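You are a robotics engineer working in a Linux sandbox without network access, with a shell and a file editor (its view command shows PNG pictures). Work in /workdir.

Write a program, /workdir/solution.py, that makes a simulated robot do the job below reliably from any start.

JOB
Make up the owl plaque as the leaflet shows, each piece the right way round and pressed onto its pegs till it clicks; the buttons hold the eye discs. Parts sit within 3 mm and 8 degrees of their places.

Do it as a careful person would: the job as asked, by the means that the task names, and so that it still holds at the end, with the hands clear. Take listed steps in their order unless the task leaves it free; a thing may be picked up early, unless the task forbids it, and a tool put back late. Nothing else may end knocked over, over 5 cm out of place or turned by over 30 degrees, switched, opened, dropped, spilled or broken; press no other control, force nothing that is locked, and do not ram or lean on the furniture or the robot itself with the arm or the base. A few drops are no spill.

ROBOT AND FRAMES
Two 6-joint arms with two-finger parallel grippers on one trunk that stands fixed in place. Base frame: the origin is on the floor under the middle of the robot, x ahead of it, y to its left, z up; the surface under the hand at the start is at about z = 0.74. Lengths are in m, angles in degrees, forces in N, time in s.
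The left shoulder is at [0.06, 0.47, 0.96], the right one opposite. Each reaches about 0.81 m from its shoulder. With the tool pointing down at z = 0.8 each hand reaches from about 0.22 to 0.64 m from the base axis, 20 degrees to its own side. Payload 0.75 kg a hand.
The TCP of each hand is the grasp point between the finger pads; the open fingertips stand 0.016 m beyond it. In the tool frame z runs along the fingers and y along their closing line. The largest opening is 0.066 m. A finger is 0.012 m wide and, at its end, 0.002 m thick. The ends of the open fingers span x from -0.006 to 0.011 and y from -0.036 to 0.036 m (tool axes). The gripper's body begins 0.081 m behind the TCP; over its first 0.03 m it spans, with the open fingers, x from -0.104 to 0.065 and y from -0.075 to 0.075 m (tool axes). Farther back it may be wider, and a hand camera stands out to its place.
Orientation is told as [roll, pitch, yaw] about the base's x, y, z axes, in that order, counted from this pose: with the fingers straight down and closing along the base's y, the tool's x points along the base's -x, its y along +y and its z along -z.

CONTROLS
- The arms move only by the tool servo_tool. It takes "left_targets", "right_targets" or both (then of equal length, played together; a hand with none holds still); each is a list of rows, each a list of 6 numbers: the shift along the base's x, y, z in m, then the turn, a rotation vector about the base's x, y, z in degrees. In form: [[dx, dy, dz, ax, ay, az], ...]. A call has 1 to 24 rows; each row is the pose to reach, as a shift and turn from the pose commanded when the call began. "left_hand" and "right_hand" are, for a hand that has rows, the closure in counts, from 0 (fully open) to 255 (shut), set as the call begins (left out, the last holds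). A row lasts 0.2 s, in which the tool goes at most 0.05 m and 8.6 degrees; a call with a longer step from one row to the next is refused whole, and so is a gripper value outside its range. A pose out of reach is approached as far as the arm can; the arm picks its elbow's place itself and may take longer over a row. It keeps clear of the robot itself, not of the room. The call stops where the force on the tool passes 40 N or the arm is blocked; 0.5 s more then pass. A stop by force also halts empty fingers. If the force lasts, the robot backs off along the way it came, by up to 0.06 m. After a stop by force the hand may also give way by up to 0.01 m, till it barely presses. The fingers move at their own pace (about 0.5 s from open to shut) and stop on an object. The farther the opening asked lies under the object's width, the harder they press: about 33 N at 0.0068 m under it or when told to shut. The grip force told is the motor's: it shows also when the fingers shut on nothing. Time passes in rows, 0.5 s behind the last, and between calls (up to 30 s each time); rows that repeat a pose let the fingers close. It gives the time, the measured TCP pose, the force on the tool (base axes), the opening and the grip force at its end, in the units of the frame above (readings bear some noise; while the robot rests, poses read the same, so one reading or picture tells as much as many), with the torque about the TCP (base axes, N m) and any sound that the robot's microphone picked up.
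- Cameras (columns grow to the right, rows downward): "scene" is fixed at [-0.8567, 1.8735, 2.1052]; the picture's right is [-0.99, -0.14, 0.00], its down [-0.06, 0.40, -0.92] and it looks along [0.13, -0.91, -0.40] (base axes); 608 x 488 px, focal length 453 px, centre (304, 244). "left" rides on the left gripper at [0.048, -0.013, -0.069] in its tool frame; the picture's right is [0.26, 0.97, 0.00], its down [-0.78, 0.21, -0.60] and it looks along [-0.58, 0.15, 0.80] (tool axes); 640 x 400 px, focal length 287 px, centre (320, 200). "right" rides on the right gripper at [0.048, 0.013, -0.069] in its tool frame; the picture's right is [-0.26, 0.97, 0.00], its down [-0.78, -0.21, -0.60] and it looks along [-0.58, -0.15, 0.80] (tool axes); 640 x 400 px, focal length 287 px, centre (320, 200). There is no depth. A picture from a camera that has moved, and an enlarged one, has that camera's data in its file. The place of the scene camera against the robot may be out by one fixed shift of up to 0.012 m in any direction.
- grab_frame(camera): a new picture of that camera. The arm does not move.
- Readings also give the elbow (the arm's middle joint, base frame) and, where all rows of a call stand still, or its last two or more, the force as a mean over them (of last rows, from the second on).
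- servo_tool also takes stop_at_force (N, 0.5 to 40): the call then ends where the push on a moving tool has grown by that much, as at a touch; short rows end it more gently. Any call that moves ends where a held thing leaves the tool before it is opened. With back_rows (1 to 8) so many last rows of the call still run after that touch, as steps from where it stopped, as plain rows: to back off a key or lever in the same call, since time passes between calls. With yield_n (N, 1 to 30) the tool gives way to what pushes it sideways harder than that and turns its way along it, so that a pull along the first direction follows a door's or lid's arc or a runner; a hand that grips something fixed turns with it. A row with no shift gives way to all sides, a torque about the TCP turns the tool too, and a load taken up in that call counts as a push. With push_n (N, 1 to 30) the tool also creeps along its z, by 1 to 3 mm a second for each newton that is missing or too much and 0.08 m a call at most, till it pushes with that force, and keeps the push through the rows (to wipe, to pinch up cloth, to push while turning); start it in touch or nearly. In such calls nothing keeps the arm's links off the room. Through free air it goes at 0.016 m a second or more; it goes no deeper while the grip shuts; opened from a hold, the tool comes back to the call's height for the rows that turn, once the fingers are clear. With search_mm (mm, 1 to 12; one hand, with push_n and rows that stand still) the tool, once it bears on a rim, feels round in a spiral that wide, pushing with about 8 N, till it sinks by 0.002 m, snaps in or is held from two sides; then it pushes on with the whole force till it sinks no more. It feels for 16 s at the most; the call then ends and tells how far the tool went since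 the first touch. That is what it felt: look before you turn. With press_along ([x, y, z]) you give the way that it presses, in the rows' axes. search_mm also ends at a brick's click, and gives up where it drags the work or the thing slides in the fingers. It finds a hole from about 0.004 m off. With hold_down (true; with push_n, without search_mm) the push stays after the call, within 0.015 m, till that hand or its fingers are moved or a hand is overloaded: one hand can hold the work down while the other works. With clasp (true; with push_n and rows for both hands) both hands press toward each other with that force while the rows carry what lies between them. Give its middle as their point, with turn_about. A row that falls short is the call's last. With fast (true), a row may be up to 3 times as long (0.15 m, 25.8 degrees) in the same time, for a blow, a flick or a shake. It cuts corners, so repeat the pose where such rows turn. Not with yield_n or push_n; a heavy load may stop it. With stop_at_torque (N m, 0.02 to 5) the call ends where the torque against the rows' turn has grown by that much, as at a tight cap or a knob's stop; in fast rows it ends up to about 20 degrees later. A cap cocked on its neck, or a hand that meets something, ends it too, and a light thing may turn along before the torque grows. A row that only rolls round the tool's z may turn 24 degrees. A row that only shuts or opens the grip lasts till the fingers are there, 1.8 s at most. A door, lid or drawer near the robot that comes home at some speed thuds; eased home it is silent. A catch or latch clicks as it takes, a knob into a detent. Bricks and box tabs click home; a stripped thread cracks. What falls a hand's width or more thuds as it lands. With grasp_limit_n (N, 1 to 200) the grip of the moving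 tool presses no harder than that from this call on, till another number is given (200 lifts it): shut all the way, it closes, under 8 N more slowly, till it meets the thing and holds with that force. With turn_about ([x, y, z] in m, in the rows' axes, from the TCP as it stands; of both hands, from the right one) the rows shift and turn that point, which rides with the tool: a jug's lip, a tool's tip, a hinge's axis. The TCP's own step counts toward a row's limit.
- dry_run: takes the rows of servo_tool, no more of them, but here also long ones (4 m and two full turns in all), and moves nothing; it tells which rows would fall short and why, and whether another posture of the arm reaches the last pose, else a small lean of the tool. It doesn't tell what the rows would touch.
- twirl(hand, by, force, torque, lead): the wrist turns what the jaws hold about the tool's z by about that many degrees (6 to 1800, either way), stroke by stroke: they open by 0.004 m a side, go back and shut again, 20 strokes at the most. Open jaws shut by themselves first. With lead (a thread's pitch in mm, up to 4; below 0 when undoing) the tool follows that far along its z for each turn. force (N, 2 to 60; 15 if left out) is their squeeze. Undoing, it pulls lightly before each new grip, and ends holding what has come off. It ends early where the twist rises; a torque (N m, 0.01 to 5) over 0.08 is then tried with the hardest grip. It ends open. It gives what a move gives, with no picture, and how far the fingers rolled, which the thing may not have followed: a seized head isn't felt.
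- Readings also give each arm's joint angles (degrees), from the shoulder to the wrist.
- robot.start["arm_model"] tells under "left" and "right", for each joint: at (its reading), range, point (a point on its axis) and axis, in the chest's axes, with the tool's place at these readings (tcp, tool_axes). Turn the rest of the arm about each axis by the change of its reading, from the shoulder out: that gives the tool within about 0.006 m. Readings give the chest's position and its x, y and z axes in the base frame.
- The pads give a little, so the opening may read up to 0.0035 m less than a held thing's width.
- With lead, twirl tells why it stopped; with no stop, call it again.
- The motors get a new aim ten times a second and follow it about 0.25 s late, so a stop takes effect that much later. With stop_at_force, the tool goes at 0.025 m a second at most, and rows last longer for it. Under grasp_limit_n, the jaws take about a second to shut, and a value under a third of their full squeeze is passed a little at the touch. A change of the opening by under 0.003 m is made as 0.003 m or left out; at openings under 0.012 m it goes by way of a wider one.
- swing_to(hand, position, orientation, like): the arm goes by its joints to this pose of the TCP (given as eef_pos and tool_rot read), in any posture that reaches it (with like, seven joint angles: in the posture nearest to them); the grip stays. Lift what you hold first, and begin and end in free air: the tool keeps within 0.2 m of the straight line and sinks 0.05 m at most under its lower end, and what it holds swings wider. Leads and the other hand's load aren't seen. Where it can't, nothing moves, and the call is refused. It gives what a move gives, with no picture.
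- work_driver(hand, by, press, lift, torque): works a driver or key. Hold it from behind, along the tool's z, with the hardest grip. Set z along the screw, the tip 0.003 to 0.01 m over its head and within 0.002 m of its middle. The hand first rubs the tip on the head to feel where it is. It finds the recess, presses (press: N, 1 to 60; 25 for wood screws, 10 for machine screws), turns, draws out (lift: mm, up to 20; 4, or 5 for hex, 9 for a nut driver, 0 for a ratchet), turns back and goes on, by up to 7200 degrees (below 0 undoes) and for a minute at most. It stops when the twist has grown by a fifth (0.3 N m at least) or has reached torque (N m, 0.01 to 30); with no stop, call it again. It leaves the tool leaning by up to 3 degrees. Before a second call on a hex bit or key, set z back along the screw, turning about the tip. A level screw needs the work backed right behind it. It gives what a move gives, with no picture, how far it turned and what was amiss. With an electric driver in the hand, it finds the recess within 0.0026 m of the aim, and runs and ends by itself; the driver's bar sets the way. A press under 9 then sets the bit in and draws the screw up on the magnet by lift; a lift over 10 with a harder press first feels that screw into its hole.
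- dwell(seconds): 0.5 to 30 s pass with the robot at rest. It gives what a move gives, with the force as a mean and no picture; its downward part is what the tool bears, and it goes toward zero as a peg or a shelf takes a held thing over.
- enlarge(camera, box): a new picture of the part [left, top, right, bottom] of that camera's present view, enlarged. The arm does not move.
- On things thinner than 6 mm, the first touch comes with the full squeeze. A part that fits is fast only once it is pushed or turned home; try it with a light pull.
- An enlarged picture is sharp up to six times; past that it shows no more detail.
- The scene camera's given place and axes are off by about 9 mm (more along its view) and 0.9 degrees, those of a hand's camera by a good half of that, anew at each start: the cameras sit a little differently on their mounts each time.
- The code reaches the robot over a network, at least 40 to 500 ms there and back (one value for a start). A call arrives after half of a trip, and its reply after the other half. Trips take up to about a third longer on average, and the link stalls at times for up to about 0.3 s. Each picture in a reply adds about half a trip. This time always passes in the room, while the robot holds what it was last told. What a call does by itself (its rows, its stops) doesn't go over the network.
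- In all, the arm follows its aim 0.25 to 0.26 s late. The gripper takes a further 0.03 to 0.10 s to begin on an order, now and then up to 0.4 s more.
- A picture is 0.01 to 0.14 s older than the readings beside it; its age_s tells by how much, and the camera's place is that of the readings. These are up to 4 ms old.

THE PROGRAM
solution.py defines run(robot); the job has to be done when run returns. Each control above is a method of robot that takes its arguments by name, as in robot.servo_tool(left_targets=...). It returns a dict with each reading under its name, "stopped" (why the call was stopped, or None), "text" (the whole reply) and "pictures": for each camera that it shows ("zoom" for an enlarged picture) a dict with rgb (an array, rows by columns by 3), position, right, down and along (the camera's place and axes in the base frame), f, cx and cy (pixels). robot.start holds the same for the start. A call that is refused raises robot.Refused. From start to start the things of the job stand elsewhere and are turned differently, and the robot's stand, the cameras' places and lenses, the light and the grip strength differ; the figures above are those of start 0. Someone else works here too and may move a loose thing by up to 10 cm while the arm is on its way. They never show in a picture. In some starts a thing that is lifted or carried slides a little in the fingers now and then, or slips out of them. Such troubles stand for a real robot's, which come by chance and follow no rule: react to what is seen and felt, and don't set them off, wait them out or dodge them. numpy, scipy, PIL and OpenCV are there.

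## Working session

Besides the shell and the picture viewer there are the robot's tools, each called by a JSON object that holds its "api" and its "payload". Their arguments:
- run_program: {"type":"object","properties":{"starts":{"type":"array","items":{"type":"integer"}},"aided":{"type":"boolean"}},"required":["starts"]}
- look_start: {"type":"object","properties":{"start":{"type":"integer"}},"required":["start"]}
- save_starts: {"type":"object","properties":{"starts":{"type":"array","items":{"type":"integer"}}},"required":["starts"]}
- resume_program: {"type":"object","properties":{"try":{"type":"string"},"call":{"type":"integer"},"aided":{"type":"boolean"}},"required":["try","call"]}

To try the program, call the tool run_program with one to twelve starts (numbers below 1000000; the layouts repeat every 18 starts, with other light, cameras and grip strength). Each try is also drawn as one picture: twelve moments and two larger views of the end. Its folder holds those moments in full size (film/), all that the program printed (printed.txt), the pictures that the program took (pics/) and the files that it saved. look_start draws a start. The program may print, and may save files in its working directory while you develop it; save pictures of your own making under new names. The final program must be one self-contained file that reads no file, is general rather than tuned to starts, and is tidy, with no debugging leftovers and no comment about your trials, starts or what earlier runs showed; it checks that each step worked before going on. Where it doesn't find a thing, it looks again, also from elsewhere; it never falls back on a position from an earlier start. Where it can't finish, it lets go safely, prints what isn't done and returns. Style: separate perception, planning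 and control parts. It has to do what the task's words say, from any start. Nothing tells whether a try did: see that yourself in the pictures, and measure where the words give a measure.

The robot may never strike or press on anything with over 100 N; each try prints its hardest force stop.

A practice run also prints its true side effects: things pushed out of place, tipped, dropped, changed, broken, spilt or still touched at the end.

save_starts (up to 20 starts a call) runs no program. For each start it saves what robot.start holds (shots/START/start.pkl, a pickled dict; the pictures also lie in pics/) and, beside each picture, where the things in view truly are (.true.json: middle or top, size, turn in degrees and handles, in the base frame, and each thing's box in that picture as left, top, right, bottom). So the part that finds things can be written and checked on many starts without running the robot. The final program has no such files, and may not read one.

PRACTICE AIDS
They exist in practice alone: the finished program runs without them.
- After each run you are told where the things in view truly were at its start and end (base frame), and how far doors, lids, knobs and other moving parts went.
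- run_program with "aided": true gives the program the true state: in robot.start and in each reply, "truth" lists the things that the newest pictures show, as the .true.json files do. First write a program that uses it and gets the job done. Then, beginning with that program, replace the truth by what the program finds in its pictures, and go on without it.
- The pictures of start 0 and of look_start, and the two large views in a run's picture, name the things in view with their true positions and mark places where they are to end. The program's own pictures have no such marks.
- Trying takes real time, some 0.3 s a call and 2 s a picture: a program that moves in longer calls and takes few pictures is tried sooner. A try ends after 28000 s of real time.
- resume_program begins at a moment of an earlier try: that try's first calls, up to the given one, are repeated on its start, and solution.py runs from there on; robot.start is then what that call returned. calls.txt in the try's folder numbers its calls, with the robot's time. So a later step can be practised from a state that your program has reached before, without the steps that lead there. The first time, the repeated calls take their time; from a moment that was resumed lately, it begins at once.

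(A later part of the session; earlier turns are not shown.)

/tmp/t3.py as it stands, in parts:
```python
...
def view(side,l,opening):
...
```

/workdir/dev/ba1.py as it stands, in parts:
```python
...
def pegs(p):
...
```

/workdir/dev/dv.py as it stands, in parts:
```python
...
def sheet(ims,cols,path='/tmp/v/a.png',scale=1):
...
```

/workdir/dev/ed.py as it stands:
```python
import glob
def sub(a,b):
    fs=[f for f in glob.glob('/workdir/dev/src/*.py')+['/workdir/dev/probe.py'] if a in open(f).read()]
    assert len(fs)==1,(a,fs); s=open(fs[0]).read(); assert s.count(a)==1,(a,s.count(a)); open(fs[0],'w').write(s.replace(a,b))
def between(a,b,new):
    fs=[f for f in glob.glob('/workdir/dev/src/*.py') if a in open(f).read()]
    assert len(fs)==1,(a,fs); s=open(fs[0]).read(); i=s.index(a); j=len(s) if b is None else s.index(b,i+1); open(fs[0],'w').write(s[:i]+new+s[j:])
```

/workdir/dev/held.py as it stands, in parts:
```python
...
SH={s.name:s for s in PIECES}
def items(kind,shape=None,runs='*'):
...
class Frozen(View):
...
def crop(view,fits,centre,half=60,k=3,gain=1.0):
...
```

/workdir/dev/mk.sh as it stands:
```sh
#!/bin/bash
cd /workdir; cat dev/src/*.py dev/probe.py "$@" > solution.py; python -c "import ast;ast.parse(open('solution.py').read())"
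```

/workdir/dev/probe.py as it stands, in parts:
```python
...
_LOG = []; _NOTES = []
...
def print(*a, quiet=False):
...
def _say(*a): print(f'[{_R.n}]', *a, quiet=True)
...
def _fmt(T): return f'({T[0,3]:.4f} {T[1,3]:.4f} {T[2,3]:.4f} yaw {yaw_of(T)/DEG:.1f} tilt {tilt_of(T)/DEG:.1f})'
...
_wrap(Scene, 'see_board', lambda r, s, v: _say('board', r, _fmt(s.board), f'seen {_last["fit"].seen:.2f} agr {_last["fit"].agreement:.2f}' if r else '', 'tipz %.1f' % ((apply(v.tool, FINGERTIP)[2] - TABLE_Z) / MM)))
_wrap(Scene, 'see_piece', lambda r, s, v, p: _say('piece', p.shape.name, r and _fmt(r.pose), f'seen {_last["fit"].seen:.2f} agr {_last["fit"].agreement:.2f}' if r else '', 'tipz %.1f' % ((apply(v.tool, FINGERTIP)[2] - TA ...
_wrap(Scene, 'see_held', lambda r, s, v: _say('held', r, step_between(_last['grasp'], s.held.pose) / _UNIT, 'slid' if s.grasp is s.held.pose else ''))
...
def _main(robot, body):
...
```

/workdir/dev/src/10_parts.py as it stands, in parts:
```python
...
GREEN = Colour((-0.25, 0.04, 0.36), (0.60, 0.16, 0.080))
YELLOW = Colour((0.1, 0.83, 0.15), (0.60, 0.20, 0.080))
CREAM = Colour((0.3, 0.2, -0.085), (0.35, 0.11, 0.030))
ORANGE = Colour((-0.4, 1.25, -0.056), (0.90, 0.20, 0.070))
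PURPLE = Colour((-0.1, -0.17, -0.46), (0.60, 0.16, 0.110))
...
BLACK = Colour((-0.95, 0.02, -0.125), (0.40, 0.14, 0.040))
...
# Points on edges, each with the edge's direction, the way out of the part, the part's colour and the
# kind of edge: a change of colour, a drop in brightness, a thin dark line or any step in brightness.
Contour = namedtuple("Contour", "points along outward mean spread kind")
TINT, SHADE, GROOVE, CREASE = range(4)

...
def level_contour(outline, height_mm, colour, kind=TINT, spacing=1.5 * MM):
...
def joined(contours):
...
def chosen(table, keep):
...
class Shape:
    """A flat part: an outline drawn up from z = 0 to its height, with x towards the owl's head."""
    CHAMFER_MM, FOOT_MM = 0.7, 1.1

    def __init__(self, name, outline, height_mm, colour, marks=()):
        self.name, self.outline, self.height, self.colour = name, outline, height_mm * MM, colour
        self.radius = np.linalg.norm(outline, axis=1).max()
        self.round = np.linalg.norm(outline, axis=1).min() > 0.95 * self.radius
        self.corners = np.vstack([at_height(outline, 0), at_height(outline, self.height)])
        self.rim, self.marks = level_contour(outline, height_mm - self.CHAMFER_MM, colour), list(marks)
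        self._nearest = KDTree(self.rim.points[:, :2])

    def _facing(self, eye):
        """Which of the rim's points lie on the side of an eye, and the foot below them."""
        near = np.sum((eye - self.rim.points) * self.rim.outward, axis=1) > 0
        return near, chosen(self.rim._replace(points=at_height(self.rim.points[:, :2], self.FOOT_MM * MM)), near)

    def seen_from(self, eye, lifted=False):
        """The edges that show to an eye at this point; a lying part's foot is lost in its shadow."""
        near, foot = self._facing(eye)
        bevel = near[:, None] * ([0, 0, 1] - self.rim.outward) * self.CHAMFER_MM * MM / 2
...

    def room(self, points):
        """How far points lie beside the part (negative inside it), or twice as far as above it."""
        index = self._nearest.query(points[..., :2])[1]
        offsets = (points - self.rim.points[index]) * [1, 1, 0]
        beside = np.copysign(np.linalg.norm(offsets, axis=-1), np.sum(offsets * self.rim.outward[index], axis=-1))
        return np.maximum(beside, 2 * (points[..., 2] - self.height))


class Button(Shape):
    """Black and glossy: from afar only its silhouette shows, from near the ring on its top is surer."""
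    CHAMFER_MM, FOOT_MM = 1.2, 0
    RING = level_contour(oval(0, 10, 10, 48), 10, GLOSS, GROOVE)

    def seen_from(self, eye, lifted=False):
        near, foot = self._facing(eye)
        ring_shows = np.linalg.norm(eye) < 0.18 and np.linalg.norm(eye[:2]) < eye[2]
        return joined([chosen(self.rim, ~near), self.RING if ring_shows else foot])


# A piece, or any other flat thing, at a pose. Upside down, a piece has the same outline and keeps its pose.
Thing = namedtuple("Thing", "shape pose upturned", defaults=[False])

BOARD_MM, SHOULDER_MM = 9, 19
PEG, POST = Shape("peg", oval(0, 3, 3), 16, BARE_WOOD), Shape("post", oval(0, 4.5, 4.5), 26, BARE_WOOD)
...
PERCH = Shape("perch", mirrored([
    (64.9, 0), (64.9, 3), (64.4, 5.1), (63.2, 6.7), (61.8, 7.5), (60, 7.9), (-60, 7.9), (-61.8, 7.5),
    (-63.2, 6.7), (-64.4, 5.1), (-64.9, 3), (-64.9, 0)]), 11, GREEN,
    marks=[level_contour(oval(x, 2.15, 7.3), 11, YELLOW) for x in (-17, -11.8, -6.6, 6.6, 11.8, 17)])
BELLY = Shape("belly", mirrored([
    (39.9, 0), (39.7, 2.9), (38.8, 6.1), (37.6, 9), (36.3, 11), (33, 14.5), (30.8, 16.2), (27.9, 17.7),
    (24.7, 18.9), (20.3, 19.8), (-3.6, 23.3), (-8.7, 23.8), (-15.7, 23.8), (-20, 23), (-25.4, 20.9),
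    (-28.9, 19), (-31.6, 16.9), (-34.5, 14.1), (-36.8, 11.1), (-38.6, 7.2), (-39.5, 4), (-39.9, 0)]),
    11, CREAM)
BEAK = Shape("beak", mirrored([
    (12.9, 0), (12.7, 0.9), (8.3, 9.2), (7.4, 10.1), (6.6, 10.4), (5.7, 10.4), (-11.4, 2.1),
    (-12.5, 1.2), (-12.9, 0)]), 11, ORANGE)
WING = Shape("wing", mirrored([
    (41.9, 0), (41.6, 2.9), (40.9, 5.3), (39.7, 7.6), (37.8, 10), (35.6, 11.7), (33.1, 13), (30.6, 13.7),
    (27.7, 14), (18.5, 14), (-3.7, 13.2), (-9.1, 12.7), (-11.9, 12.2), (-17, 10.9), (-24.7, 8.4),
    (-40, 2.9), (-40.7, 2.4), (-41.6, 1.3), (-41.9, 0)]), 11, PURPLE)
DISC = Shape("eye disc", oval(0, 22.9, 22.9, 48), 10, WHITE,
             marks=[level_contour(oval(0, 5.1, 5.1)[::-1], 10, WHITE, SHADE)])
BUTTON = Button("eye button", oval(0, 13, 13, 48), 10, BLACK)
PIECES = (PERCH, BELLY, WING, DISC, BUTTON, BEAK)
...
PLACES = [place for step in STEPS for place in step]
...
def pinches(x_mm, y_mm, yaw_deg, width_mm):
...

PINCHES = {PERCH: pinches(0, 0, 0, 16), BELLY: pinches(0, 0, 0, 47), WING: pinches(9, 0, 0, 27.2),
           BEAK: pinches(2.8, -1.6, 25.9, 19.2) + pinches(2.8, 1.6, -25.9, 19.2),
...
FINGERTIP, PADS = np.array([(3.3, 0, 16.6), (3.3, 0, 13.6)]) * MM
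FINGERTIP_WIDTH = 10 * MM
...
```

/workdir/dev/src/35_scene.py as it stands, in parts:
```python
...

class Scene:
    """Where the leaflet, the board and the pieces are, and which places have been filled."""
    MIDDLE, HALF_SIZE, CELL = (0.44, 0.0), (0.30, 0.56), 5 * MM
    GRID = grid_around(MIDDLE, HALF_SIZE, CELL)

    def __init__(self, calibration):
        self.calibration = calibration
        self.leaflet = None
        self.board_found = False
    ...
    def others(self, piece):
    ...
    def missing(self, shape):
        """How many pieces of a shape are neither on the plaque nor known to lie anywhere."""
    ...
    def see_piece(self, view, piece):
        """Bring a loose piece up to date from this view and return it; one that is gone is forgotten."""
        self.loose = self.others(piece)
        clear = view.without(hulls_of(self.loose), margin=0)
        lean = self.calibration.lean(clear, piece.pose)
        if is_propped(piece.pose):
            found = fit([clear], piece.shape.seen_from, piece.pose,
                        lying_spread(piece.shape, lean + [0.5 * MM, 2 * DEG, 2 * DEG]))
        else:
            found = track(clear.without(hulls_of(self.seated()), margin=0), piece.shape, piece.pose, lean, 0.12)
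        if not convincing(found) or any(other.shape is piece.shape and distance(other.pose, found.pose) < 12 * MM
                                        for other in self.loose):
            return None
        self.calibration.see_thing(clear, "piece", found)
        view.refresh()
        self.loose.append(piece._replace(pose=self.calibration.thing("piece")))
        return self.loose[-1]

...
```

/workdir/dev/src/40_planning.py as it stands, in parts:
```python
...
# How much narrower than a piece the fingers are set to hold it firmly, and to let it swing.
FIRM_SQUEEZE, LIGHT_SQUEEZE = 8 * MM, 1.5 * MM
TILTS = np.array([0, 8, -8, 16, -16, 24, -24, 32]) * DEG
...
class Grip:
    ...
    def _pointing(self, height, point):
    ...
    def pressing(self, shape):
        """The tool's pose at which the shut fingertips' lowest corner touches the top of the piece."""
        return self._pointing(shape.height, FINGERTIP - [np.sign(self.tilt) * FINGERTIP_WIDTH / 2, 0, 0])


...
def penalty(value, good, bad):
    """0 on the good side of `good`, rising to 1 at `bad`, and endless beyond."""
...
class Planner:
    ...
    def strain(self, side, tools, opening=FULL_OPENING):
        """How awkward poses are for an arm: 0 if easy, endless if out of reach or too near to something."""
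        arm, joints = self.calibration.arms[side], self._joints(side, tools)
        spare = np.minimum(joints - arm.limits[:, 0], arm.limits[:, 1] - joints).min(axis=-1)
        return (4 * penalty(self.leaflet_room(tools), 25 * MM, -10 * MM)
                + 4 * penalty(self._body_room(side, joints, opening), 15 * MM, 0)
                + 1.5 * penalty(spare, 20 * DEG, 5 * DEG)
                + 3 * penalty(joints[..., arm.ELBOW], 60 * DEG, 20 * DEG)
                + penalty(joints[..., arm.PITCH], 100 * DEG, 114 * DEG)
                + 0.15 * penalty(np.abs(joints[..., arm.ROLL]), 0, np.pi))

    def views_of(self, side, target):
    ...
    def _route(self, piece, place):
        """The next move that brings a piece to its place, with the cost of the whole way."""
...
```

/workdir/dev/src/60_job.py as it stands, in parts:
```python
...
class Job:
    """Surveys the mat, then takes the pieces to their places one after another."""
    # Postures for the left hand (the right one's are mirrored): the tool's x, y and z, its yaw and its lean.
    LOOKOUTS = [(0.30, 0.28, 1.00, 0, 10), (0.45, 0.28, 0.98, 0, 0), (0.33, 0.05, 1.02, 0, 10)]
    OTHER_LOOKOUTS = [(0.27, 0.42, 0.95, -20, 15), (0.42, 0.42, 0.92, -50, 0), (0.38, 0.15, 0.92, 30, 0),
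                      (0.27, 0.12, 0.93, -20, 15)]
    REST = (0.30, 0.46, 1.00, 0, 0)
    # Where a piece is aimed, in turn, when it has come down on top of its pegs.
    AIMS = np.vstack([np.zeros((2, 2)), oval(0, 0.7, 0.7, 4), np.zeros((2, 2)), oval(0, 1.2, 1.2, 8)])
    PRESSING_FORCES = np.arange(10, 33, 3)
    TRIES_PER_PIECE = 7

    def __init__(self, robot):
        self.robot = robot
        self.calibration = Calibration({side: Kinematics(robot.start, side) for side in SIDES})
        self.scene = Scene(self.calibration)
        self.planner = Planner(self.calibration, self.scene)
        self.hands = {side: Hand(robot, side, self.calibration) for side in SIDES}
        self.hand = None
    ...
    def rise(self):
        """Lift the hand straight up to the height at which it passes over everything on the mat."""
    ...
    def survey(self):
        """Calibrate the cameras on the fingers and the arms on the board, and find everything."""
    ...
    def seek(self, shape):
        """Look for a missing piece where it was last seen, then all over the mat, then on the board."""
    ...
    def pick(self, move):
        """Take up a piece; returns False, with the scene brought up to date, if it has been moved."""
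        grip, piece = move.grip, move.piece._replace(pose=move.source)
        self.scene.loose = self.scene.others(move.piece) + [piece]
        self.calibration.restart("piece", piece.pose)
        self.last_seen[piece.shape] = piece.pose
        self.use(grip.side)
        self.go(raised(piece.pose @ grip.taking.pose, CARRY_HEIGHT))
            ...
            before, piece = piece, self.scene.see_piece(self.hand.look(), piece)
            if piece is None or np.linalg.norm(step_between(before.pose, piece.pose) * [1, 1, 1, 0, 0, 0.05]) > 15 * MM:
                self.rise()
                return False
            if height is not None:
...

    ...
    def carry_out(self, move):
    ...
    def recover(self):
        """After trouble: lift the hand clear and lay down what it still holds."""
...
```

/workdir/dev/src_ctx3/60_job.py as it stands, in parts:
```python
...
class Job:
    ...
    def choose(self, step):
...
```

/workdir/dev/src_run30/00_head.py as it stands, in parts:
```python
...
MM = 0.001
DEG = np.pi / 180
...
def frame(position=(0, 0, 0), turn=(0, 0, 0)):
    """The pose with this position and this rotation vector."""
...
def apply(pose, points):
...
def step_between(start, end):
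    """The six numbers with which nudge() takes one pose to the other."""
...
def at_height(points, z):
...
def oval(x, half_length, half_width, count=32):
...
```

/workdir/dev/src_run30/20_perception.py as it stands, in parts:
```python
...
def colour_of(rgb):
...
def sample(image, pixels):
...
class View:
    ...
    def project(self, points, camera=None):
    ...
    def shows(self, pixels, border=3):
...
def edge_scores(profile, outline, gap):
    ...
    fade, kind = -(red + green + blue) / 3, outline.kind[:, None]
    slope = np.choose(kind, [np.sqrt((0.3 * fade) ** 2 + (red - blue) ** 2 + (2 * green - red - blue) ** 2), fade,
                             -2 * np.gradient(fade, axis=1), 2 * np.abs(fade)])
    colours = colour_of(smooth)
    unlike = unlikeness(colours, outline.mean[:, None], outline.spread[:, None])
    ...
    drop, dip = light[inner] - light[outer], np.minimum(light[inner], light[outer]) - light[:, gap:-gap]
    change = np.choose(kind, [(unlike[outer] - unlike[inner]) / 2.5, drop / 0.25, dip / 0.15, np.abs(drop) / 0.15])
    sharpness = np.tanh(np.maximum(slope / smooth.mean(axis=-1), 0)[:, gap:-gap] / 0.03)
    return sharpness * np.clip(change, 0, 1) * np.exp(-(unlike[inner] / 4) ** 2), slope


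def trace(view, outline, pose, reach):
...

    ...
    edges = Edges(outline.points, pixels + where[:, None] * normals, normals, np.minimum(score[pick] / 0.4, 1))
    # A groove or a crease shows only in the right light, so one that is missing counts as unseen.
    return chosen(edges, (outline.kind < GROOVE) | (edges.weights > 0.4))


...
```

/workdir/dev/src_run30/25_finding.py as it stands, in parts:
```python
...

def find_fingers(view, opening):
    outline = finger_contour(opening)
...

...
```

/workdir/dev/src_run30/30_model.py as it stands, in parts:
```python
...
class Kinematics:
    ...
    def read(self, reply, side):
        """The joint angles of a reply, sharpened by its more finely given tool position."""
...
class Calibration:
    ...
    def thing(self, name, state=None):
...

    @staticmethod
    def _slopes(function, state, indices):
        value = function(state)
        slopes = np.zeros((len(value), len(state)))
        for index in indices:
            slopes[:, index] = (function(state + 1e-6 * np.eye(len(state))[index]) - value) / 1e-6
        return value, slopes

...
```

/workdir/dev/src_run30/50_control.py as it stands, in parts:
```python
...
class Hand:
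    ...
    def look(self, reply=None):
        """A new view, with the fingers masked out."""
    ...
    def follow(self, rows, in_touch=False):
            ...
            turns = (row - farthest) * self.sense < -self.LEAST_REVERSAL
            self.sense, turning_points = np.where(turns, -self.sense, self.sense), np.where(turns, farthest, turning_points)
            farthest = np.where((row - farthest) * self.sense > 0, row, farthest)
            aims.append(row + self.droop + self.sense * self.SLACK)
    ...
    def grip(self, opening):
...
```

```bash
cd /workdir; cp -r dev/src dev/src_ctx7; cat > /tmp/e.py <<'E'
exec(open('/workdir/dev/ed.py').read())
sub('''    """A flat part: an outline drawn up from z = 0 to its height, with x towards the owl's head."""
    CHAMFER_MM, FOOT_MM = 0.7, 1.1

    def __init__(self, name, outline, height_mm, colour, marks=()):
        self.name, self.outline, self.height, self.colour = name, outline, height_mm * MM, colour
''','''    """A flat part: an outline drawn up from z = 0 to its height, with x towards the owl's head.

    `sockets_mm` tells where along x it has holes for pegs that show only from below.
    """
    CHAMFER_MM, FOOT_MM = 0.7, 1.1
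    # Where the sockets are, the underside is darker than this against the face around them.
    SOCKET_CONTRAST = -0.25

    def __init__(self, name, outline, height_mm, colour, sockets_mm=(), marks=()):
        self.name, self.outline, self.height, self.colour = name, outline, height_mm * MM, colour
        self.sockets_mm, self.seat_middle = sockets_mm, np.mean(sockets_mm or 0) * MM
''')
sub('''    CHAMFER_MM, FOOT_MM = 1.2, 0
''','''    CHAMFER_MM, FOOT_MM = 1.2, 0
    # The top has a bright cross over the socket.
    SOCKET_CONTRAST = 0.2
''')
sub('''(-64.9, 0)]), 11, GREEN,
    marks=[level_contour(oval(x, 2.15, 7.3), 11, YELLOW) for''','''(-64.9, 0)]), 11, GREEN, (-36, 36),
    marks=[level_contour(oval(x, 2.15, 7.3), 11, YELLOW, PRINT) for''')
sub("11, CREAM)","11, CREAM, (-21, 21))")
sub("11, ORANGE)","11, ORANGE, (3,))")
sub("11, PURPLE)","11, PURPLE, (-6, 24))")
sub("10, BLACK)","10, BLACK, (0,))")
sub("TINT, SHADE, GROOVE, CREASE = range(4)","TINT, SHADE, PRINT, GROOVE, CREASE = range(5)")
sub("""# kind of edge: a change of colour, a drop in brightness, a thin dark line or any step in brightness.""",
"""# kind of edge: a change of colour, a drop in brightness, a printed patch's border, a thin dark line or any
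# step in brightness.""")
sub('''    slope = np.choose(kind, [np.sqrt((0.3 * fade) ** 2 + (red - blue) ** 2 + (2 * green - red - blue) ** 2), fade,
                             -2 * np.gradient(fade, axis=1), 2 * np.abs(fade)])
''','''    tint = np.sqrt((0.3 * fade) ** 2 + (red - blue) ** 2 + (2 * green - red - blue) ** 2)
    slope = np.choose(kind, [tint, fade, tint, -2 * np.gradient(fade, axis=1), 2 * np.abs(fade)])
''')
sub('''    change = np.choose(kind, [(unlike[outer] - unlike[inner]) / 2.5, drop / 0.25, dip / 0.15, np.abs(drop) / 0.15])
''','''    strange = (unlike[outer] - unlike[inner]) / 2.5
    change = np.choose(kind, [strange, drop / 0.25, strange, dip / 0.15, np.abs(drop) / 0.15])
''')
sub('''    # A groove or a crease shows only in the right light, so one that is missing counts as unseen.
    return chosen(edges, (outline.kind < GROOVE) | (edges.weights > 0.4))''','''    # A print shows only on one face, a groove or a crease only in the right light: missing, they count as unseen.
    return chosen(edges, (outline.kind < PRINT) | (edges.weights > 0.4))''')
sub('''def find_fingers(view, opening):''','''def socket_contrasts(view, shape, pose):
    """For each socket whose spot is in sight: how much brighter than the face around it the spot is."""
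    contrasts = []
    for x in shape.sockets_mm:
        pixels = view.project(apply(pose, [at_height(oval(x, size, size, 16), shape.height) for size in (1.2, 5.5)]))
        if view.shows(pixels).all():
            spot, around = colour_of(sample(view.image, pixels))[..., 0]
            contrasts.append(np.percentile(spot, 85) - np.median(around))
    return contrasts


def find_fingers(view, opening):''')
E
python /tmp/e.py; cat > /tmp/t2.py <<'E'
exec(open('/workdir/dev/held.py').read())
for name,s in SH.items():
    out=[]
    for it in items('piece',name,'p*'):
        c=socket_contrasts(Frozen(it),s,it['pose']); out.append((np.mean(c) if c else np.nan,len(c),it['run'],it['n'],np.round(c,2)))
    v=np.array([o[0] for o in out]); print(name,len(v),'nan',np.isnan(v).sum(),np.nanpercentile(v,[0,5,50,95,100]) if np.isfinite(v).any() else '')
    for o in sorted([o for o in out if np.isfinite(o[0])],key=lambda o:o[0])[:5]: print('   ',o)
E
python /tmp/t2.py
```

```text
perch 64 nan 0 [-0.02 -0.01  0.01  0.03  0.07]
    (np.float32(-0.024961412), 2, '029_start15', 62, array([-0.05,  0.  ], dtype=float32))
    (np.float32(-0.018256783), 2, '030_start15', 58, array([-0.05,  0.01], dtype=float32))
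    (np.float32(-0.01572752), 2, '029_start5', 65, array([-0.02, -0.01], dtype=float32))
    (np.float32(-0.008085161), 1, '030_start17', 39, array([-0.01], dtype=float32))
    (np.float32(-0.003507047), 2, '029_start11', 37, array([ 0.01, -0.01], dtype=float32))
belly 73 nan 0 [-0.02 -0.    0.03  0.07  0.09]
    (np.float32(-0.01955211), 2, '029_start11', 109, array([ 0.01, -0.05], dtype=float32))
    (np.float32(-0.0069147255), 2, '029_start11', 106, array([ 0.  , -0.02], dtype=float32))
    (np.float32(-0.0063161477), 2, '029_start11', 104, array([-0.02,  0.  ], dtype=float32))
    (np.float32(-0.0042123273), 2, '029_start10', 94, array([-0.01,  0.  ], dtype=float32))
    (np.float32(-0.0016705575), 2, '029_start8', 84, array([-0.01,  0.01], dtype=float32))
wing 123 nan 0 [0.06 0.17 0.24 0.3  0.33]
    (np.float32(0.06354104), 2, '029_start9', 190, array([-0.32,  0.44], dtype=float32))
    (np.float32(0.11188403), 2, '029_start9', 195, array([-0.27,  0.49], dtype=float32))
    (np.float32(0.13658953), 2, '030_start12', 276, array([-0.21,  0.48], dtype=float32))
    (np.float32(0.15212253), 2, '029_start6', 353, array([-0.25,  0.55], dtype=float32))
    (np.float32(0.16481212), 2, '029_start6', 355, array([-0.21,  0.54], dtype=float32))
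eye disc 118 nan 118 
eye button 115 nan 0 [-0.04  0.13  1.26  1.57  1.72]
    (np.float32(-0.041871846), 1, '030_start17', 597, array([-0.04], dtype=float32))
    (np.float32(-0.03452128), 1, '030_start17', 594, array([-0.03], dtype=float32))
    (np.float32(0.11396992), 1, '029_start5', 536, array([0.11], dtype=float32))
    (np.float32(0.11627039), 1, '029_start11', 566, array([0.12], dtype=float32))
    (np.float32(0.11877543), 1, '029_start11', 568, array([0.12], dtype=float32))
beak 98 nan 0 [-0.29 -0.04  0.03  0.09  0.1 ]
    (np.float32(-0.29195505), 1, '030_start17', 168, array([-0.29], dtype=float32))
    (np.float32(-0.06277776), 1, '029_start2', 215, array([-0.06], dtype=float32))
    (np.float32(-0.05340147), 1, '029_start1', 234, array([-0.05], dtype=float32))
    (np.float32(-0.049793005), 1, '029_start7', 173, array([-0.05], dtype=float32))
    (np.float32(-0.044054747), 1, '029_start7', 178, array([-0.04], dtype=float32))
```

```bash
cd /workdir; cat > /tmp/t2.py <<'E'
exec(open('/workdir/dev/held.py').read())
ims=[]
for name,k in (('eye button',14),('beak',3),('wing',1)):
    s=SH[name]; out=[]
    for it in items('piece',name,'p*'):
        c=socket_contrasts(Frozen(it),s,it['pose']); out.append((np.mean(c),it))
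    for c,it in sorted(out,key=lambda o:o[0])[:k]:
        v=Frozen(it); im=crop(v,[],apply(it['pose'],[0,0,.01]),half=52,k=2)
        cv2.putText(im,f"{it['run'][1:3]}s{it['run'][9:]} {it['n']} {c:.2f}",(3,14),0,.5,(255,255,0),1); ims.append(im)
sheet(ims,6)
E
python /tmp/t2.py
```

```text
(no output)
```

View /tmp/v/a.png

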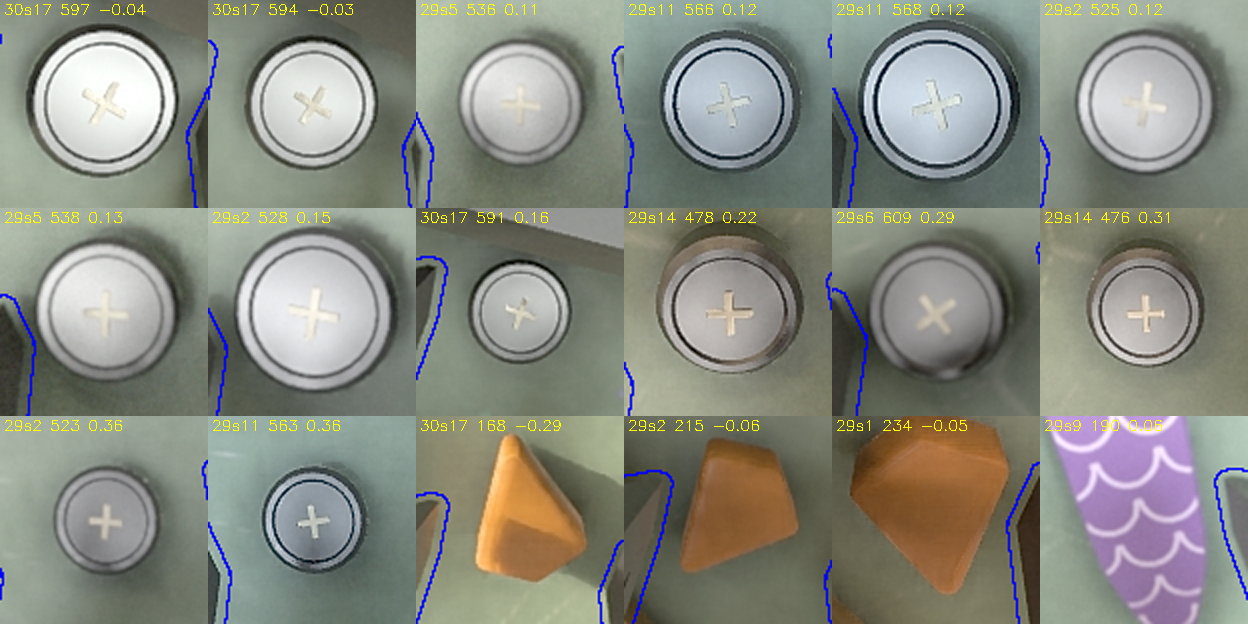

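```bash
cd /workdir; cat > /tmp/e.py <<'E'
exec(open('/workdir/dev/ed.py').read())
sub('''    # Where the sockets are, the underside is darker than this against the face around them.
    SOCKET_CONTRAST = -0.25
''','')
sub('''    # The top has a bright cross over the socket.
    SOCKET_CONTRAST = 0.2
''','')
sub('''    def room(self, points):
        """How far points lie beside''','''    @staticmethod
    def is_socket(spot, around):
        """Whether a spot of this brightness, in a face of that brightness, is an open socket."""
        return spot < around - 0.2

    def room(self, points):
        """How far points lie beside''')
sub('''        return joined([chosen(self.rim, ~near), self.RING if ring_shows else foot])
''','''        return joined([chosen(self.rim, ~near), self.RING if ring_shows else foot])

    @staticmethod
    def is_socket(spot, around):
        """The socket hardly shows, but on the top a bright cross is in its stead."""
        return spot < min(around + 0.3, -0.3)
''')
between('def socket_contrasts','def find_fingers','''def socket_lights(view, shape, pose):
    """For each socket's spot that is in sight, the brightness of the spot and of the face around it."""
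    for x in shape.sockets_mm:
        pixels = view.project(apply(pose, [at_height(oval(x, size, size, 16), shape.height) for size in (1.2, 5.5)]))
        if view.shows(pixels).all():
            spot, around = colour_of(sample(view.image, pixels))[..., 0]
            yield np.percentile(spot, 85), np.percentile(around, 25)


def shows_underside(view, piece):
    """Whether a piece lies with its sockets up; as was thought before if the view does not tell."""
    sockets = [piece.shape.is_socket(*lights) for lights in socket_lights(view, piece.shape, piece.pose)]
    return all(sockets) if sockets else piece.upturned


''')
sub('''        self.loose.append(piece._replace(pose=self.calibration.thing("piece")))
        return self.loose[-1]''','''        piece = piece._replace(pose=self.calibration.thing("piece"))
        self.loose.append(piece._replace(upturned=shows_underside(view, piece)))
        return self.loose[-1]''')
sub('''            if piece is None or np.linalg.norm(step_between(before.pose, piece.pose) * [1, 1, 1, 0, 0, 0.05]) > 15 * MM:
                self.rise()''','''            if piece is None or not much_the_same(before, piece):
                self.rise()''')
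sub('''returns False, with the scene brought up to date, if it has been moved."""''','''returns False, with the scene brought up to date, if it is not as was thought."""''')
sub('''class Scene:''','''def much_the_same(first, second):
    """Whether a piece lies with the same face up and so nearly alike that the same grip will do."""
    step = step_between(first.pose, second.pose) * [1, 1, 1, 0, 0, 0.05]
    return first.upturned == second.upturned and np.linalg.norm(step) < 15 * MM


class Scene:''')
sub("BELLY: pinches(0, 0, 0, 47)","BELLY: pinches(-8, 0, 0, 47.5)")
sub('''        """The tool's pose at which the shut fingertips' lowest corner touches the top of the piece."""
        return self._pointing(shape.height, FINGERTIP - [np.sign(self.tilt) * FINGERTIP_WIDTH / 2, 0, 0])''',
'''        """The tool's pose at which the shut fingertips' lowest corner touches the piece midway over its pegs."""
        corner = FINGERTIP - [np.sign(self.tilt) * FINGERTIP_WIDTH / 2, 0, 0]
        return frame((shape.seat_middle - self.pinch.x, -self.pinch.y, 0)) @ self._pointing(shape.height, corner)''')
sub('''                + penalty(joints[..., arm.PITCH], 100 * DEG, 114 * DEG)
''','''                + penalty(joints[..., arm.PITCH], 100 * DEG, 114 * DEG)
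                + penalty(joints[..., arm.PITCH], 35 * DEG, 12 * DEG)
''')
sub("FIRM_SQUEEZE, LIGHT_SQUEEZE = 8 * MM","FIRM_SQUEEZE, LIGHT_SQUEEZE = 9 * MM")
sub("TRIES_PER_PIECE = 7","TRIES_PER_PIECE = 12")
sub('''            self.sense, turning_points = np.where(turns, -self.sense, self.sense), np.where(turns, farthest, turning_points)
''','''            self.sense = np.where(turns, -self.sense, self.sense)
            turning_points = np.where(turns, farthest, turning_points)
''')
sub("""_say('piece', p.shape.name, r and _fmt(r.pose),""","""_say('piece', p.shape.name, r and _fmt(r.pose), 'UPTURNED' if r and r.upturned else '', r and np.round(list(socket_lights(v, r.shape, r.pose)), 2).astype(float).round(2).tolist(),""")
E
python /tmp/e.py; cat > /tmp/t2.py <<'E'
exec(open('/workdir/dev/held.py').read())
for name,s in SH.items():
    L=np.array([l for it in items('piece',name,'p*') for l in socket_lights(Frozen(it),s,it['pose'])])
    if len(L): print(name,len(L),'false',sum(s.is_socket(*l) for l in L),'contrast',np.percentile(L[:,0]-L[:,1],[0,2,50]),'spot',np.percentile(L[:,0],[0,2,50]))
E
python /tmp/t2.py
cat > dev/x10.py <<'E'


def _flip_all(r):
    global shows_underside
    j = Job(r); j.survey(); real = shows_underside; shows_underside = lambda view, piece: piece.upturned
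    for shape in (BUTTON, BEAK, BELLY, PERCH, WING):
        if j.scene.missing(shape): j.seek(shape)
        place = next(p for p in PLACES if p.shape is shape)
        piece = next(t for t in j.scene.loose if t.shape is shape)
        j.scene.loose = j.scene.others(piece) + [piece._replace(upturned=True)]
        for k in range(3):
            try:
                piece = [t for t in j.scene.loose if t.shape is shape and t.upturned]
                if not piece: break
                m = j.planner._route(piece[0], place); _say('MOVE', shape.name, m.grip.side, m.grip.tilt / DEG, m.cost, m.goal is None)
                j.carry_out(m)
                if m.goal is None and not j.scene.loose[-1].upturned:
                    _say('TURNED', shape.name, _fmt(j.scene.loose[-1].pose)); j.hand.look()
                    print(shape.name, r.n, [(t['centre'], t.get('tilt')) for t in _LOG[-1][2].get('truth', []) if shape.name in t['name']])
            except Trouble as t:
                print('trouble', t); j.recover()
    shows_underside = real; j.survey = lambda: None; j.run()
def run(robot): _main(robot, _flip_all)
E
dev/mk.sh dev/x10.py
```

```text
perch 115 false 0 contrast [-0.01  0.    0.05] spot [-1.09 -0.86 -0.14]
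belly 145 false 0 contrast [-0.01  0.    0.06] spot [-0.17 -0.09  0.33]
wing 246 false 0 contrast [-0.07 -0.04  0.34] spot [-0.86 -0.78 -0.06]
eye button 115 false 0 contrast [0.04 0.16 1.33] spot [-0.14 -0.07  0.34]
beak 98 false 0 contrast [-0.03 -0.01  0.08] spot [-0.97 -0.89 -0.4 ]
```

{"api": "run_program", "payload": {"starts": [13,2], "aided": true}}

```text
start 13: the program ran to its end; ended at 378 s after 230 calls; force stops 0; side effects: none; picture: runs/032_start13/film.png
truly, at the start (base frame, m): owl back board middle [0.383, -0.112, 0.753], turned 111.0 degrees; eye disc middle [0.442, 0.044, 0.745], turned -113.0 degrees; eye disc middle [0.377, -0.364, 0.745], turned 154.0 degrees; owl perch middle [0.303, -0.41, 0.745], turned 73.0 degrees; owl belly middle [0.27, 0.075, 0.745], turned -61.0 degrees; owl beak middle [0.299, 0.158, 0.745], turned -36.0 degrees; owl wing middle [0.42, 0.136, 0.745], turned -124.0 degrees; owl wing middle [0.469, -0.325, 0.745], turned 8.0 degrees; eye button middle [0.381, -0.451, 0.745], turned -56.0 degrees; owl leaflet middle [0.632, -0.13, 0.873], turned -90.0 degrees
truly, at the end (base frame, m): owl back board middle [0.383, -0.112, 0.753], turned 111.0 degrees; eye disc middle [0.442, 0.044, 0.745], turned -113.0 degrees; eye disc middle [0.292, -0.37, 0.745], turned 152.0 degrees; owl perch middle [0.409, -0.314, 0.745], turned -61.0 degrees; owl belly middle [0.319, 0.055, 0.745], turned -67.0 degrees; owl beak middle [0.319, 0.137, 0.752], turned -25.0 degrees; owl wing middle [0.42, 0.136, 0.745], turned -124.0 degrees; owl wing middle [0.44, -0.249, 0.745], turned 3.0 degrees; eye button middle [0.381, -0.451, 0.745], turned -56.0 degrees; eye button middle [0.323, -0.255, 0.745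], turned 161.0 degrees; ribbon reel middle [0.338, 0.435, 0.749], turned -110.0 degrees; pink mailer right inner wall middle [0.216, 0.476, 0.741], turned to 0.0 degrees (shut 90.0, open 0.0); pink mailer right back ear middle [0.305, 0.554, 0.741], turned to 0.0 degrees (shut 90.0, open 0.0); pink mailer right outer wall middle [0.216, 0.545, 0.741], turned to -0.0 degrees (shut 90.0, open 0.0); pink mailer right lid wing middle [0.396, 0.565, 0.741], turned to 0.0 degrees (shut 90.0, open 0.0); pink mailer back wall middle [0.306, 0.67, 0.741], turned to -0.0 degrees (shut 90.0, open 0.0)
truly, parts that move: pink mailer right back ear turns from 90 (shut) to 0 (open) degrees: 0 at the start, 0 to 0 on the way, 0 at the end; pink mailer right lid wing turns from 90 (shut) to 0 (open) degrees: 0 at the start, 0 to 0 on the way, 0 at the end; pink mailer back wall turns from 90 (shut) to 0 (open) degrees: -0 at the start, -0 to -0 on the way, -0 at the end; pink mailer lid turns from 90 (shut) to 0 (open) degrees: -0 at the start, -0 to -0 on the way, -0 at the end; pink mailer front wall turns from 90 (shut) to 0 (open) degrees: 0 at the start, 0 to 0 on the way, 0 at the end; pink mailer right inner wall turns from 90 (shut) to 0 (open) degrees: 0 at the start, 0 to 0 on the way, 0 at the end; pink mailer right wall top turns from 90 (shut) to 0 (open) degrees: 0 at the start, 0 to 0 on the way, 0 at the end; pink mailer right outer wall turns from 90 (shut) to 0 (open) degrees: -0 at the start, -0 to -0 on the way, -0 at the end
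eye button 55 [([0.381, -0.451, 0.745], 0), ([0.323, -0.255, 0.745], 180)]
beak 82 [([0.319, 0.137, 0.752], 90)]
belly 107 [([0.319, 0.055, 0.745], 180)]
perch 133 [([0.409, -0.314, 0.745], 180)]
wing 160 [([0.42, 0.136, 0.745], 0), ([0.44, -0.249, 0.745], 180), ([0.396, 0.565, 0.741], None)]
Giving up: too many tries have failed.
Not done: perch, belly, beak, wing, wing, eye disc, eye disc, eye button, eye button.

start 2: the program ran to its end; ended at 419 s after 256 calls; force stops 0; side effects: none; picture: runs/032_start2/film.png
truly, at the start (base frame, m): owl back board middle [0.339, -0.013, 0.753], turned 80.0 degrees; eye disc middle [0.464, 0.265, 0.745], turned -163.0 degrees; eye disc middle [0.517, -0.161, 0.745], turned 105.0 degrees; owl perch middle [0.373, -0.247, 0.745], turned -121.0 degrees; owl belly middle [0.449, 0.152, 0.745], turned -166.0 degrees; owl beak middle [0.33, 0.166, 0.745], turned 173.0 degrees; owl wing middle [0.551, 0.213, 0.745], turned 177.0 degrees; owl wing middle [0.357, -0.349, 0.745], turned -82.0 degrees; eye button middle [0.644, -0.285, 0.745], turned -162.0 degrees; owl leaflet middle [0.682, -0.03, 0.873], turned -90.0 degrees; bead box middle [0.238, 0.485, 0.749], turned -82.0 degrees; ribbon reel middle [0.388, 0.535, 0.749], turned -110.0 degrees
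truly, at the end (base frame, m): owl back board middle [0.339, -0.013, 0.753], turned 80.0 degrees; eye disc middle [0.464, 0.265, 0.745], turned -163.0 degrees; eye disc middle [0.517, -0.161, 0.745], turned 105.0 degrees; owl perch middle [0.422, -0.308, 0.745], turned 121.0 degrees; owl belly middle [0.385, 0.18, 0.745], turned 158.0 degrees; owl wing middle [0.551, 0.213, 0.745], turned 177.0 degrees; owl wing middle [0.331, -0.216, 0.745], turned -157.0 degrees; eye button middle [0.448, -0.143, 0.753], turned 170.0 degrees; bead box middle [0.238, 0.485, 0.749], turned -82.0 degrees; ribbon reel middle [0.388, 0.535, 0.749], turned -110.0 degrees; pink mailer right inner wall middle [0.266, 0.576, 0.741], turned to 0.0 degrees (shut 90.0, open 0.0); pink mailer right wall top middle [0.266, 0.61, 0.741], turned to 0.0 degrees (shut 90.0, open 0.0); pink mailer right outer wall middle [0.266, 0.645, 0.741], turned to -0.0 degrees (shut 90.0, open 0.0); pink mailer right back ear middle [0.355, 0.654, 0.741], turned to 0.0 degrees (shut 90.0, open 0.0); pink mailer right front ear middle [0.176, 0.654, 0.741], turned to -0.0 degrees (shut 90.0, open 0.0); pink mailer right lid wing middle [0.446, 0.665, 0.741], turned to 0.0 degrees (shut 90.0, open 0.0)
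truly, parts that move: pink mailer right inner wall turns from 90 (shut) to 0 (open) degrees: 0 at the start, 0 to 0 on the way, 0 at the end; pink mailer right wall top turns from 90 (shut) to 0 (open) degrees: 0 at the start, 0 to 0 on the way, 0 at the end; pink mailer right outer wall turns from 90 (shut) to 0 (open) degrees: -0 at the start, -0 to -0 on the way, -0 at the end; pink mailer right back ear turns from 90 (shut) to 0 (open) degrees: 0 at the start, 0 to 0 on the way, 0 at the end; pink mailer right front ear turns from 90 (shut) to 0 (open) degrees: -0 at the start, -0 to -0 on the way, -0 at the end; pink mailer right lid wing turns from 90 (shut) to 0 (open) degrees: 0 at the start, 0 to 0 on the way, 0 at the end
eye button 69 [([0.448, -0.143, 0.753], 85)]
beak 95 [([0.322, 0.145, 0.745], 180)]
belly 121 [([0.385, 0.18, 0.745], 180)]
perch 146 [([0.422, -0.308, 0.745], 180)]
wing 173 [([0.551, 0.213, 0.745], 0), ([0.331, -0.216, 0.745], 180), ([0.446, 0.665, 0.741], None)]
Giving up: too many tries have failed.
Not done: perch, belly, beak, wing, wing, eye disc, eye disc, eye button, eye button.
```

```bash
cd /workdir; for s in 13 2; do grep -vE "board (True|False)|stock" runs/032_start$s/log.txt | cut -c1-200 | awk '/TURNED wing/{f=1} f' | head -42; echo; done
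```

```text
[159] TURNED wing (0.4400 -0.2500 0.7400 yaw -90.0 tilt 0.0)
wing 160 [([0.42, 0.136, 0.745], 0), ([0.44, -0.249, 0.745], 180), ([0.396, 0.565, 0.741], None)]
[160] === MOVE perch right tilt 8 rock 0.0 cost 1.00  clock None
[163] grip 0.03 -> 0.0296 0.0
[164] piece perch (0.4104 -0.3140 0.7400 yaw -60.4 tilt 0.0) UPTURNED [[-1.01, -0.05], [-0.82, -0.36]] seen 0.52 agr 1.00 tipz 50.9
[165] === MOVE perch right tilt 32 rock 0.0 cost 2.57 TURN clock 292.4
[167] grip 0.03 -> 0.0296 0.1
[168] piece perch (0.4117 -0.3141 0.7400 yaw -60.4 tilt 0.0) UPTURNED [[-1.83, -0.02], [-0.57, -0.21]] seen 0.60 agr 0.99 tipz 52.4
[170] piece perch (0.4120 -0.3140 0.7400 yaw -60.4 tilt 0.0)  [[-2.03, -0.05], [-0.54, -0.34]] seen 0.54 agr 0.98 tipz 17.6
[171] === MOVE perch right tilt 8 rock 0.0 cost 1.01  clock 300.3
[173] grip 0.03 -> 0.0296 0.1
[174] piece perch (0.4104 -0.3142 0.7400 yaw -60.4 tilt 0.0) UPTURNED [[-1.13, -0.05], [-0.76, -0.34]] seen 0.50 agr 1.00 tipz 51.0
[175] === MOVE perch right tilt 32 rock 0.0 cost 2.57 TURN clock 305.7
[177] grip 0.03 -> 0.0296 0.0
[178] piece perch (0.4121 -0.3141 0.7400 yaw -60.5 tilt 0.0) UPTURNED [[-1.75, -0.02], [-0.57, -0.2]] seen 0.60 agr 1.00 tipz 51.8
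[181] piece perch (0.4123 -0.3139 0.7400 yaw -60.4 tilt 0.0)  [[-2.0, -0.03], [-0.47, -0.33]] seen 0.54 agr 0.98 tipz 17.6
[182] === MOVE perch right tilt 8 rock 0.0 cost 1.01  clock 314.9
[184] grip 0.03 -> 0.0296 0.1
[185] piece perch (0.4105 -0.3141 0.7400 yaw -60.4 tilt 0.0) UPTURNED [[-1.21, -0.04], [-0.76, -0.34]] seen 0.51 agr 1.00 tipz 50.4
[186] === MOVE perch right tilt 32 rock 0.0 cost 2.57 TURN clock 320.2
[188] grip 0.03 -> 0.0296 0.1
[189] piece perch (0.4122 -0.3140 0.7400 yaw -60.4 tilt 0.0) UPTURNED [[-1.86, -0.02], [-0.56, -0.19]] seen 0.60 agr 0.98 tipz 51.6
[191] piece perch (0.4121 -0.3139 0.7400 yaw -60.4 tilt 0.0)  [[-1.99, -0.04], [-0.51, -0.33]] seen 0.54 agr 0.99 tipz 18.2
[192] === MOVE perch right tilt 8 rock 0.0 cost 1.02  clock 328.2
[194] grip 0.03 -> 0.0296 0.1
[195] piece perch (0.4107 -0.3140 0.7400 yaw -60.4 tilt 0.0) UPTURNED [[-1.42, -0.04], [-0.65, -0.32]] seen 0.50 agr 1.00 tipz 51.6
[196] === MOVE perch right tilt 32 rock 0.0 cost 2.57 TURN clock 333.2
[198] grip 0.03 -> 0.0296 0.0
[199] piece perch (0.4120 -0.3140 0.7400 yaw -60.4 tilt 0.0) UPTURNED [[-1.8, -0.01], [-0.54, -0.2]] seen 0.60 agr 0.98 tipz 50.1
[202] piece perch (0.4122 -0.3138 0.7400 yaw -60.4 tilt 0.0) UPTURNED [[-1.94, -0.02], [-0.5, -0.29]] seen 0.54 agr 0.99 tipz 19.7
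[204] piece perch (0.4123 -0.3138 0.7400 yaw -60.4 tilt 0.0)  [[-1.87, -0.05], [-0.49, -0.42]] seen 0.50 agr 0.98 tipz 4.8
[205] === MOVE perch right tilt 8 rock 0.0 cost 1.03  clock 343.5
[207] grip 0.03 -> 0.0296 0.0
[208] piece perch (0.4109 -0.3141 0.7400 yaw 119.7 tilt 0.0) UPTURNED [[-0.72, -0.33], [-1.2, -0.03]] seen 0.50 agr 1.00 tipz 51.1
[209] === MOVE perch right tilt 32 rock 0.0 cost 2.57 TURN clock 348.7
[211] grip 0.03 -> 0.0296 0.1
[212] piece perch (0.4122 -0.3141 0.7400 yaw -60.4 tilt 0.0) UPTURNED [[-1.87, -0.02], [-0.54, -0.2]] seen 0.60 agr 0.98 tipz 52.0
[215] piece perch (0.4123 -0.3138 0.7400 yaw -60.4 tilt 0.0)  [[-2.11, -0.04], [-0.52, -0.33]] seen 0.54 agr 0.98 tipz 17.6
[216] === MOVE perch right tilt 8 rock 0.0 cost 1.03  clock 357.9
[218] grip 0.03 -> 0.0296 0.0
[219] piece perch (0.4108 -0.3143 0.7400 yaw -60.3 tilt 0.0) UPTURNED [[-1.2, -0.05], [-0.82, -0.33]] seen 0.50 agr 1.00 tipz 52.0
[220] === MOVE perch right tilt 32 rock 0.0 cost 2.57 TURN clock 363.0

[172] TURNED wing (0.3200 -0.2200 0.7400 yaw 120.0 tilt 0.0)
wing 173 [([0.551, 0.213, 0.745], 0), ([0.331, -0.216, 0.745], 180), ([0.446, 0.665, 0.741], None)]
[173] === MOVE perch right tilt 8 rock 0.0 cost 0.37  clock None
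[175] grip 0.03 -> 0.0304 0.0
[176] piece perch (0.4097 -0.3121 0.7400 yaw 119.7 tilt 0.0) UPTURNED [[-0.76, -0.32], [-0.88, -0.06]] seen 0.49 agr 0.99 tipz 51.3
[177] === MOVE perch right tilt 32 rock 0.0 cost 2.57 TURN clock 321.0
[179] grip 0.03 -> 0.0304 0.1
[180] piece perch (0.4105 -0.3114 0.7400 yaw -60.4 tilt 0.0) UPTURNED [[-1.97, -0.1], [-0.57, -0.16]] seen 0.60 agr 0.96 tipz 52.2
[183] piece perch (0.4110 -0.3115 0.7400 yaw -60.4 tilt 0.0) UPTURNED [[-2.16, -0.13], [-0.47, -0.26]] seen 0.53 agr 1.00 tipz 18.4
[185] piece perch (0.4114 -0.3115 0.7400 yaw -60.4 tilt 0.0)  [[-1.83, -0.14], [-0.48, -0.42]] seen 0.49 agr 0.99 tipz 5.0
[186] === MOVE perch right tilt 8 rock 0.0 cost 0.38  clock 331.8
[188] grip 0.03 -> 0.0304 0.0
[189] piece perch (0.4101 -0.3120 0.7400 yaw 119.7 tilt 0.0) UPTURNED [[-0.68, -0.3], [-1.02, -0.06]] seen 0.50 agr 1.00 tipz 52.4
[190] === MOVE perch right tilt 32 rock 0.0 cost 2.57 TURN clock 336.7
[192] grip 0.03 -> 0.0304 0.1
[193] piece perch (0.4111 -0.3118 0.7400 yaw -60.3 tilt 0.0) UPTURNED [[-1.93, -0.11], [-0.55, -0.16]] seen 0.60 agr 0.97 tipz 51.5
[196] piece perch (0.4114 -0.3117 0.7400 yaw -60.3 tilt 0.0) UPTURNED [[-2.17, -0.14], [-0.5, -0.27]] seen 0.53 agr 1.00 tipz 19.0
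[199] piece perch (0.4117 -0.3117 0.7400 yaw -60.3 tilt 0.0)  [[-1.84, -0.14], [-0.47, -0.42]] seen 0.49 agr 0.99 tipz 3.6
[200] === MOVE perch right tilt 8 rock 0.0 cost 0.38  clock 348.4
[202] grip 0.03 -> 0.0304 0.1
[203] piece perch (0.4106 -0.3121 0.7400 yaw 119.8 tilt 0.0) UPTURNED [[-0.71, -0.31], [-0.88, -0.07]] seen 0.50 agr 1.00 tipz 51.8
[204] === MOVE perch right tilt 32 rock 0.0 cost 2.57 TURN clock 353.3
[206] grip 0.03 -> 0.0304 0.0
[207] piece perch (0.4113 -0.3116 0.7400 yaw -60.3 tilt 0.0) UPTURNED [[-1.99, -0.11], [-0.57, -0.16]] seen 0.60 agr 0.98 tipz 51.7
[209] piece perch (0.4116 -0.3116 0.7400 yaw -60.3 tilt 0.0) UPTURNED [[-2.11, -0.12], [-0.49, -0.26]] seen 0.53 agr 1.00 tipz 19.4
[212] piece perch (0.4118 -0.3116 0.7400 yaw -60.3 tilt 0.0)  [[-1.88, -0.13], [-0.46, -0.42]] seen 0.50 agr 0.99 tipz 4.6
[213] === MOVE perch right tilt 8 rock 0.0 cost 0.38  clock 364.1
[215] grip 0.03 -> 0.0304 0.0
[216] piece perch (0.4106 -0.3116 0.7400 yaw -60.2 tilt 0.0) UPTURNED [[-1.12, -0.07], [-0.71, -0.31]] seen 0.50 agr 1.00 tipz 53.1
[217] === MOVE perch right tilt 32 rock 0.0 cost 2.57 TURN clock 369.2
[219] grip 0.03 -> 0.0304 0.1
[220] piece perch (0.4120 -0.3115 0.7400 yaw -60.3 tilt 0.0) UPTURNED [[-1.89, -0.11], [-0.53, -0.16]] seen 0.60 agr 0.97 tipz 52.1
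[222] piece perch (0.4121 -0.3116 0.7400 yaw -60.3 tilt 0.0) UPTURNED [[-2.2, -0.13], [-0.49, -0.26]] seen 0.53 agr 0.99 tipz 18.9
[224] piece perch (0.4124 -0.3116 0.7400 yaw -60.3 tilt 0.0)  [[-1.8, -0.13], [-0.47, -0.42]] seen 0.50 agr 0.99 tipz 4.8
[225] === MOVE perch right tilt 8 rock 0.0 cost 0.38  clock 379.4
[227] grip 0.03 -> 0.0304 0.1
[228] piece perch (0.4110 -0.3119 0.7400 yaw 119.8 tilt 0.0) UPTURNED [[-0.68, -0.3], [-1.1, -0.06]] seen 0.50 agr 1.00 tipz 52.0
[229] === MOVE perch right tilt 32 rock 0.0 cost 2.57 TURN clock 384.7
[231] grip 0.03 -> 0.0304 0.1
[232] piece perch (0.4123 -0.3115 0.7400 yaw -60.2 tilt 0.0) UPTURNED [[-1.95, -0.11], [-0.55, -0.16]] seen 0.60 agr 0.98 tipz 52.3
[234] piece perch (0.4125 -0.3115 0.7400 yaw -60.3 tilt 0.0) UPTURNED [[-2.16, -0.13], [-0.47, -0.25]] seen 0.53 agr 0.99 tipz 20.0
[237] piece perch (0.4125 -0.3114 0.7400 yaw -60.3 tilt 0.0)  [[-1.85, -0.13], [-0.48, -0.42]] seen 0.50 agr 0.99 tipz 4.8
```

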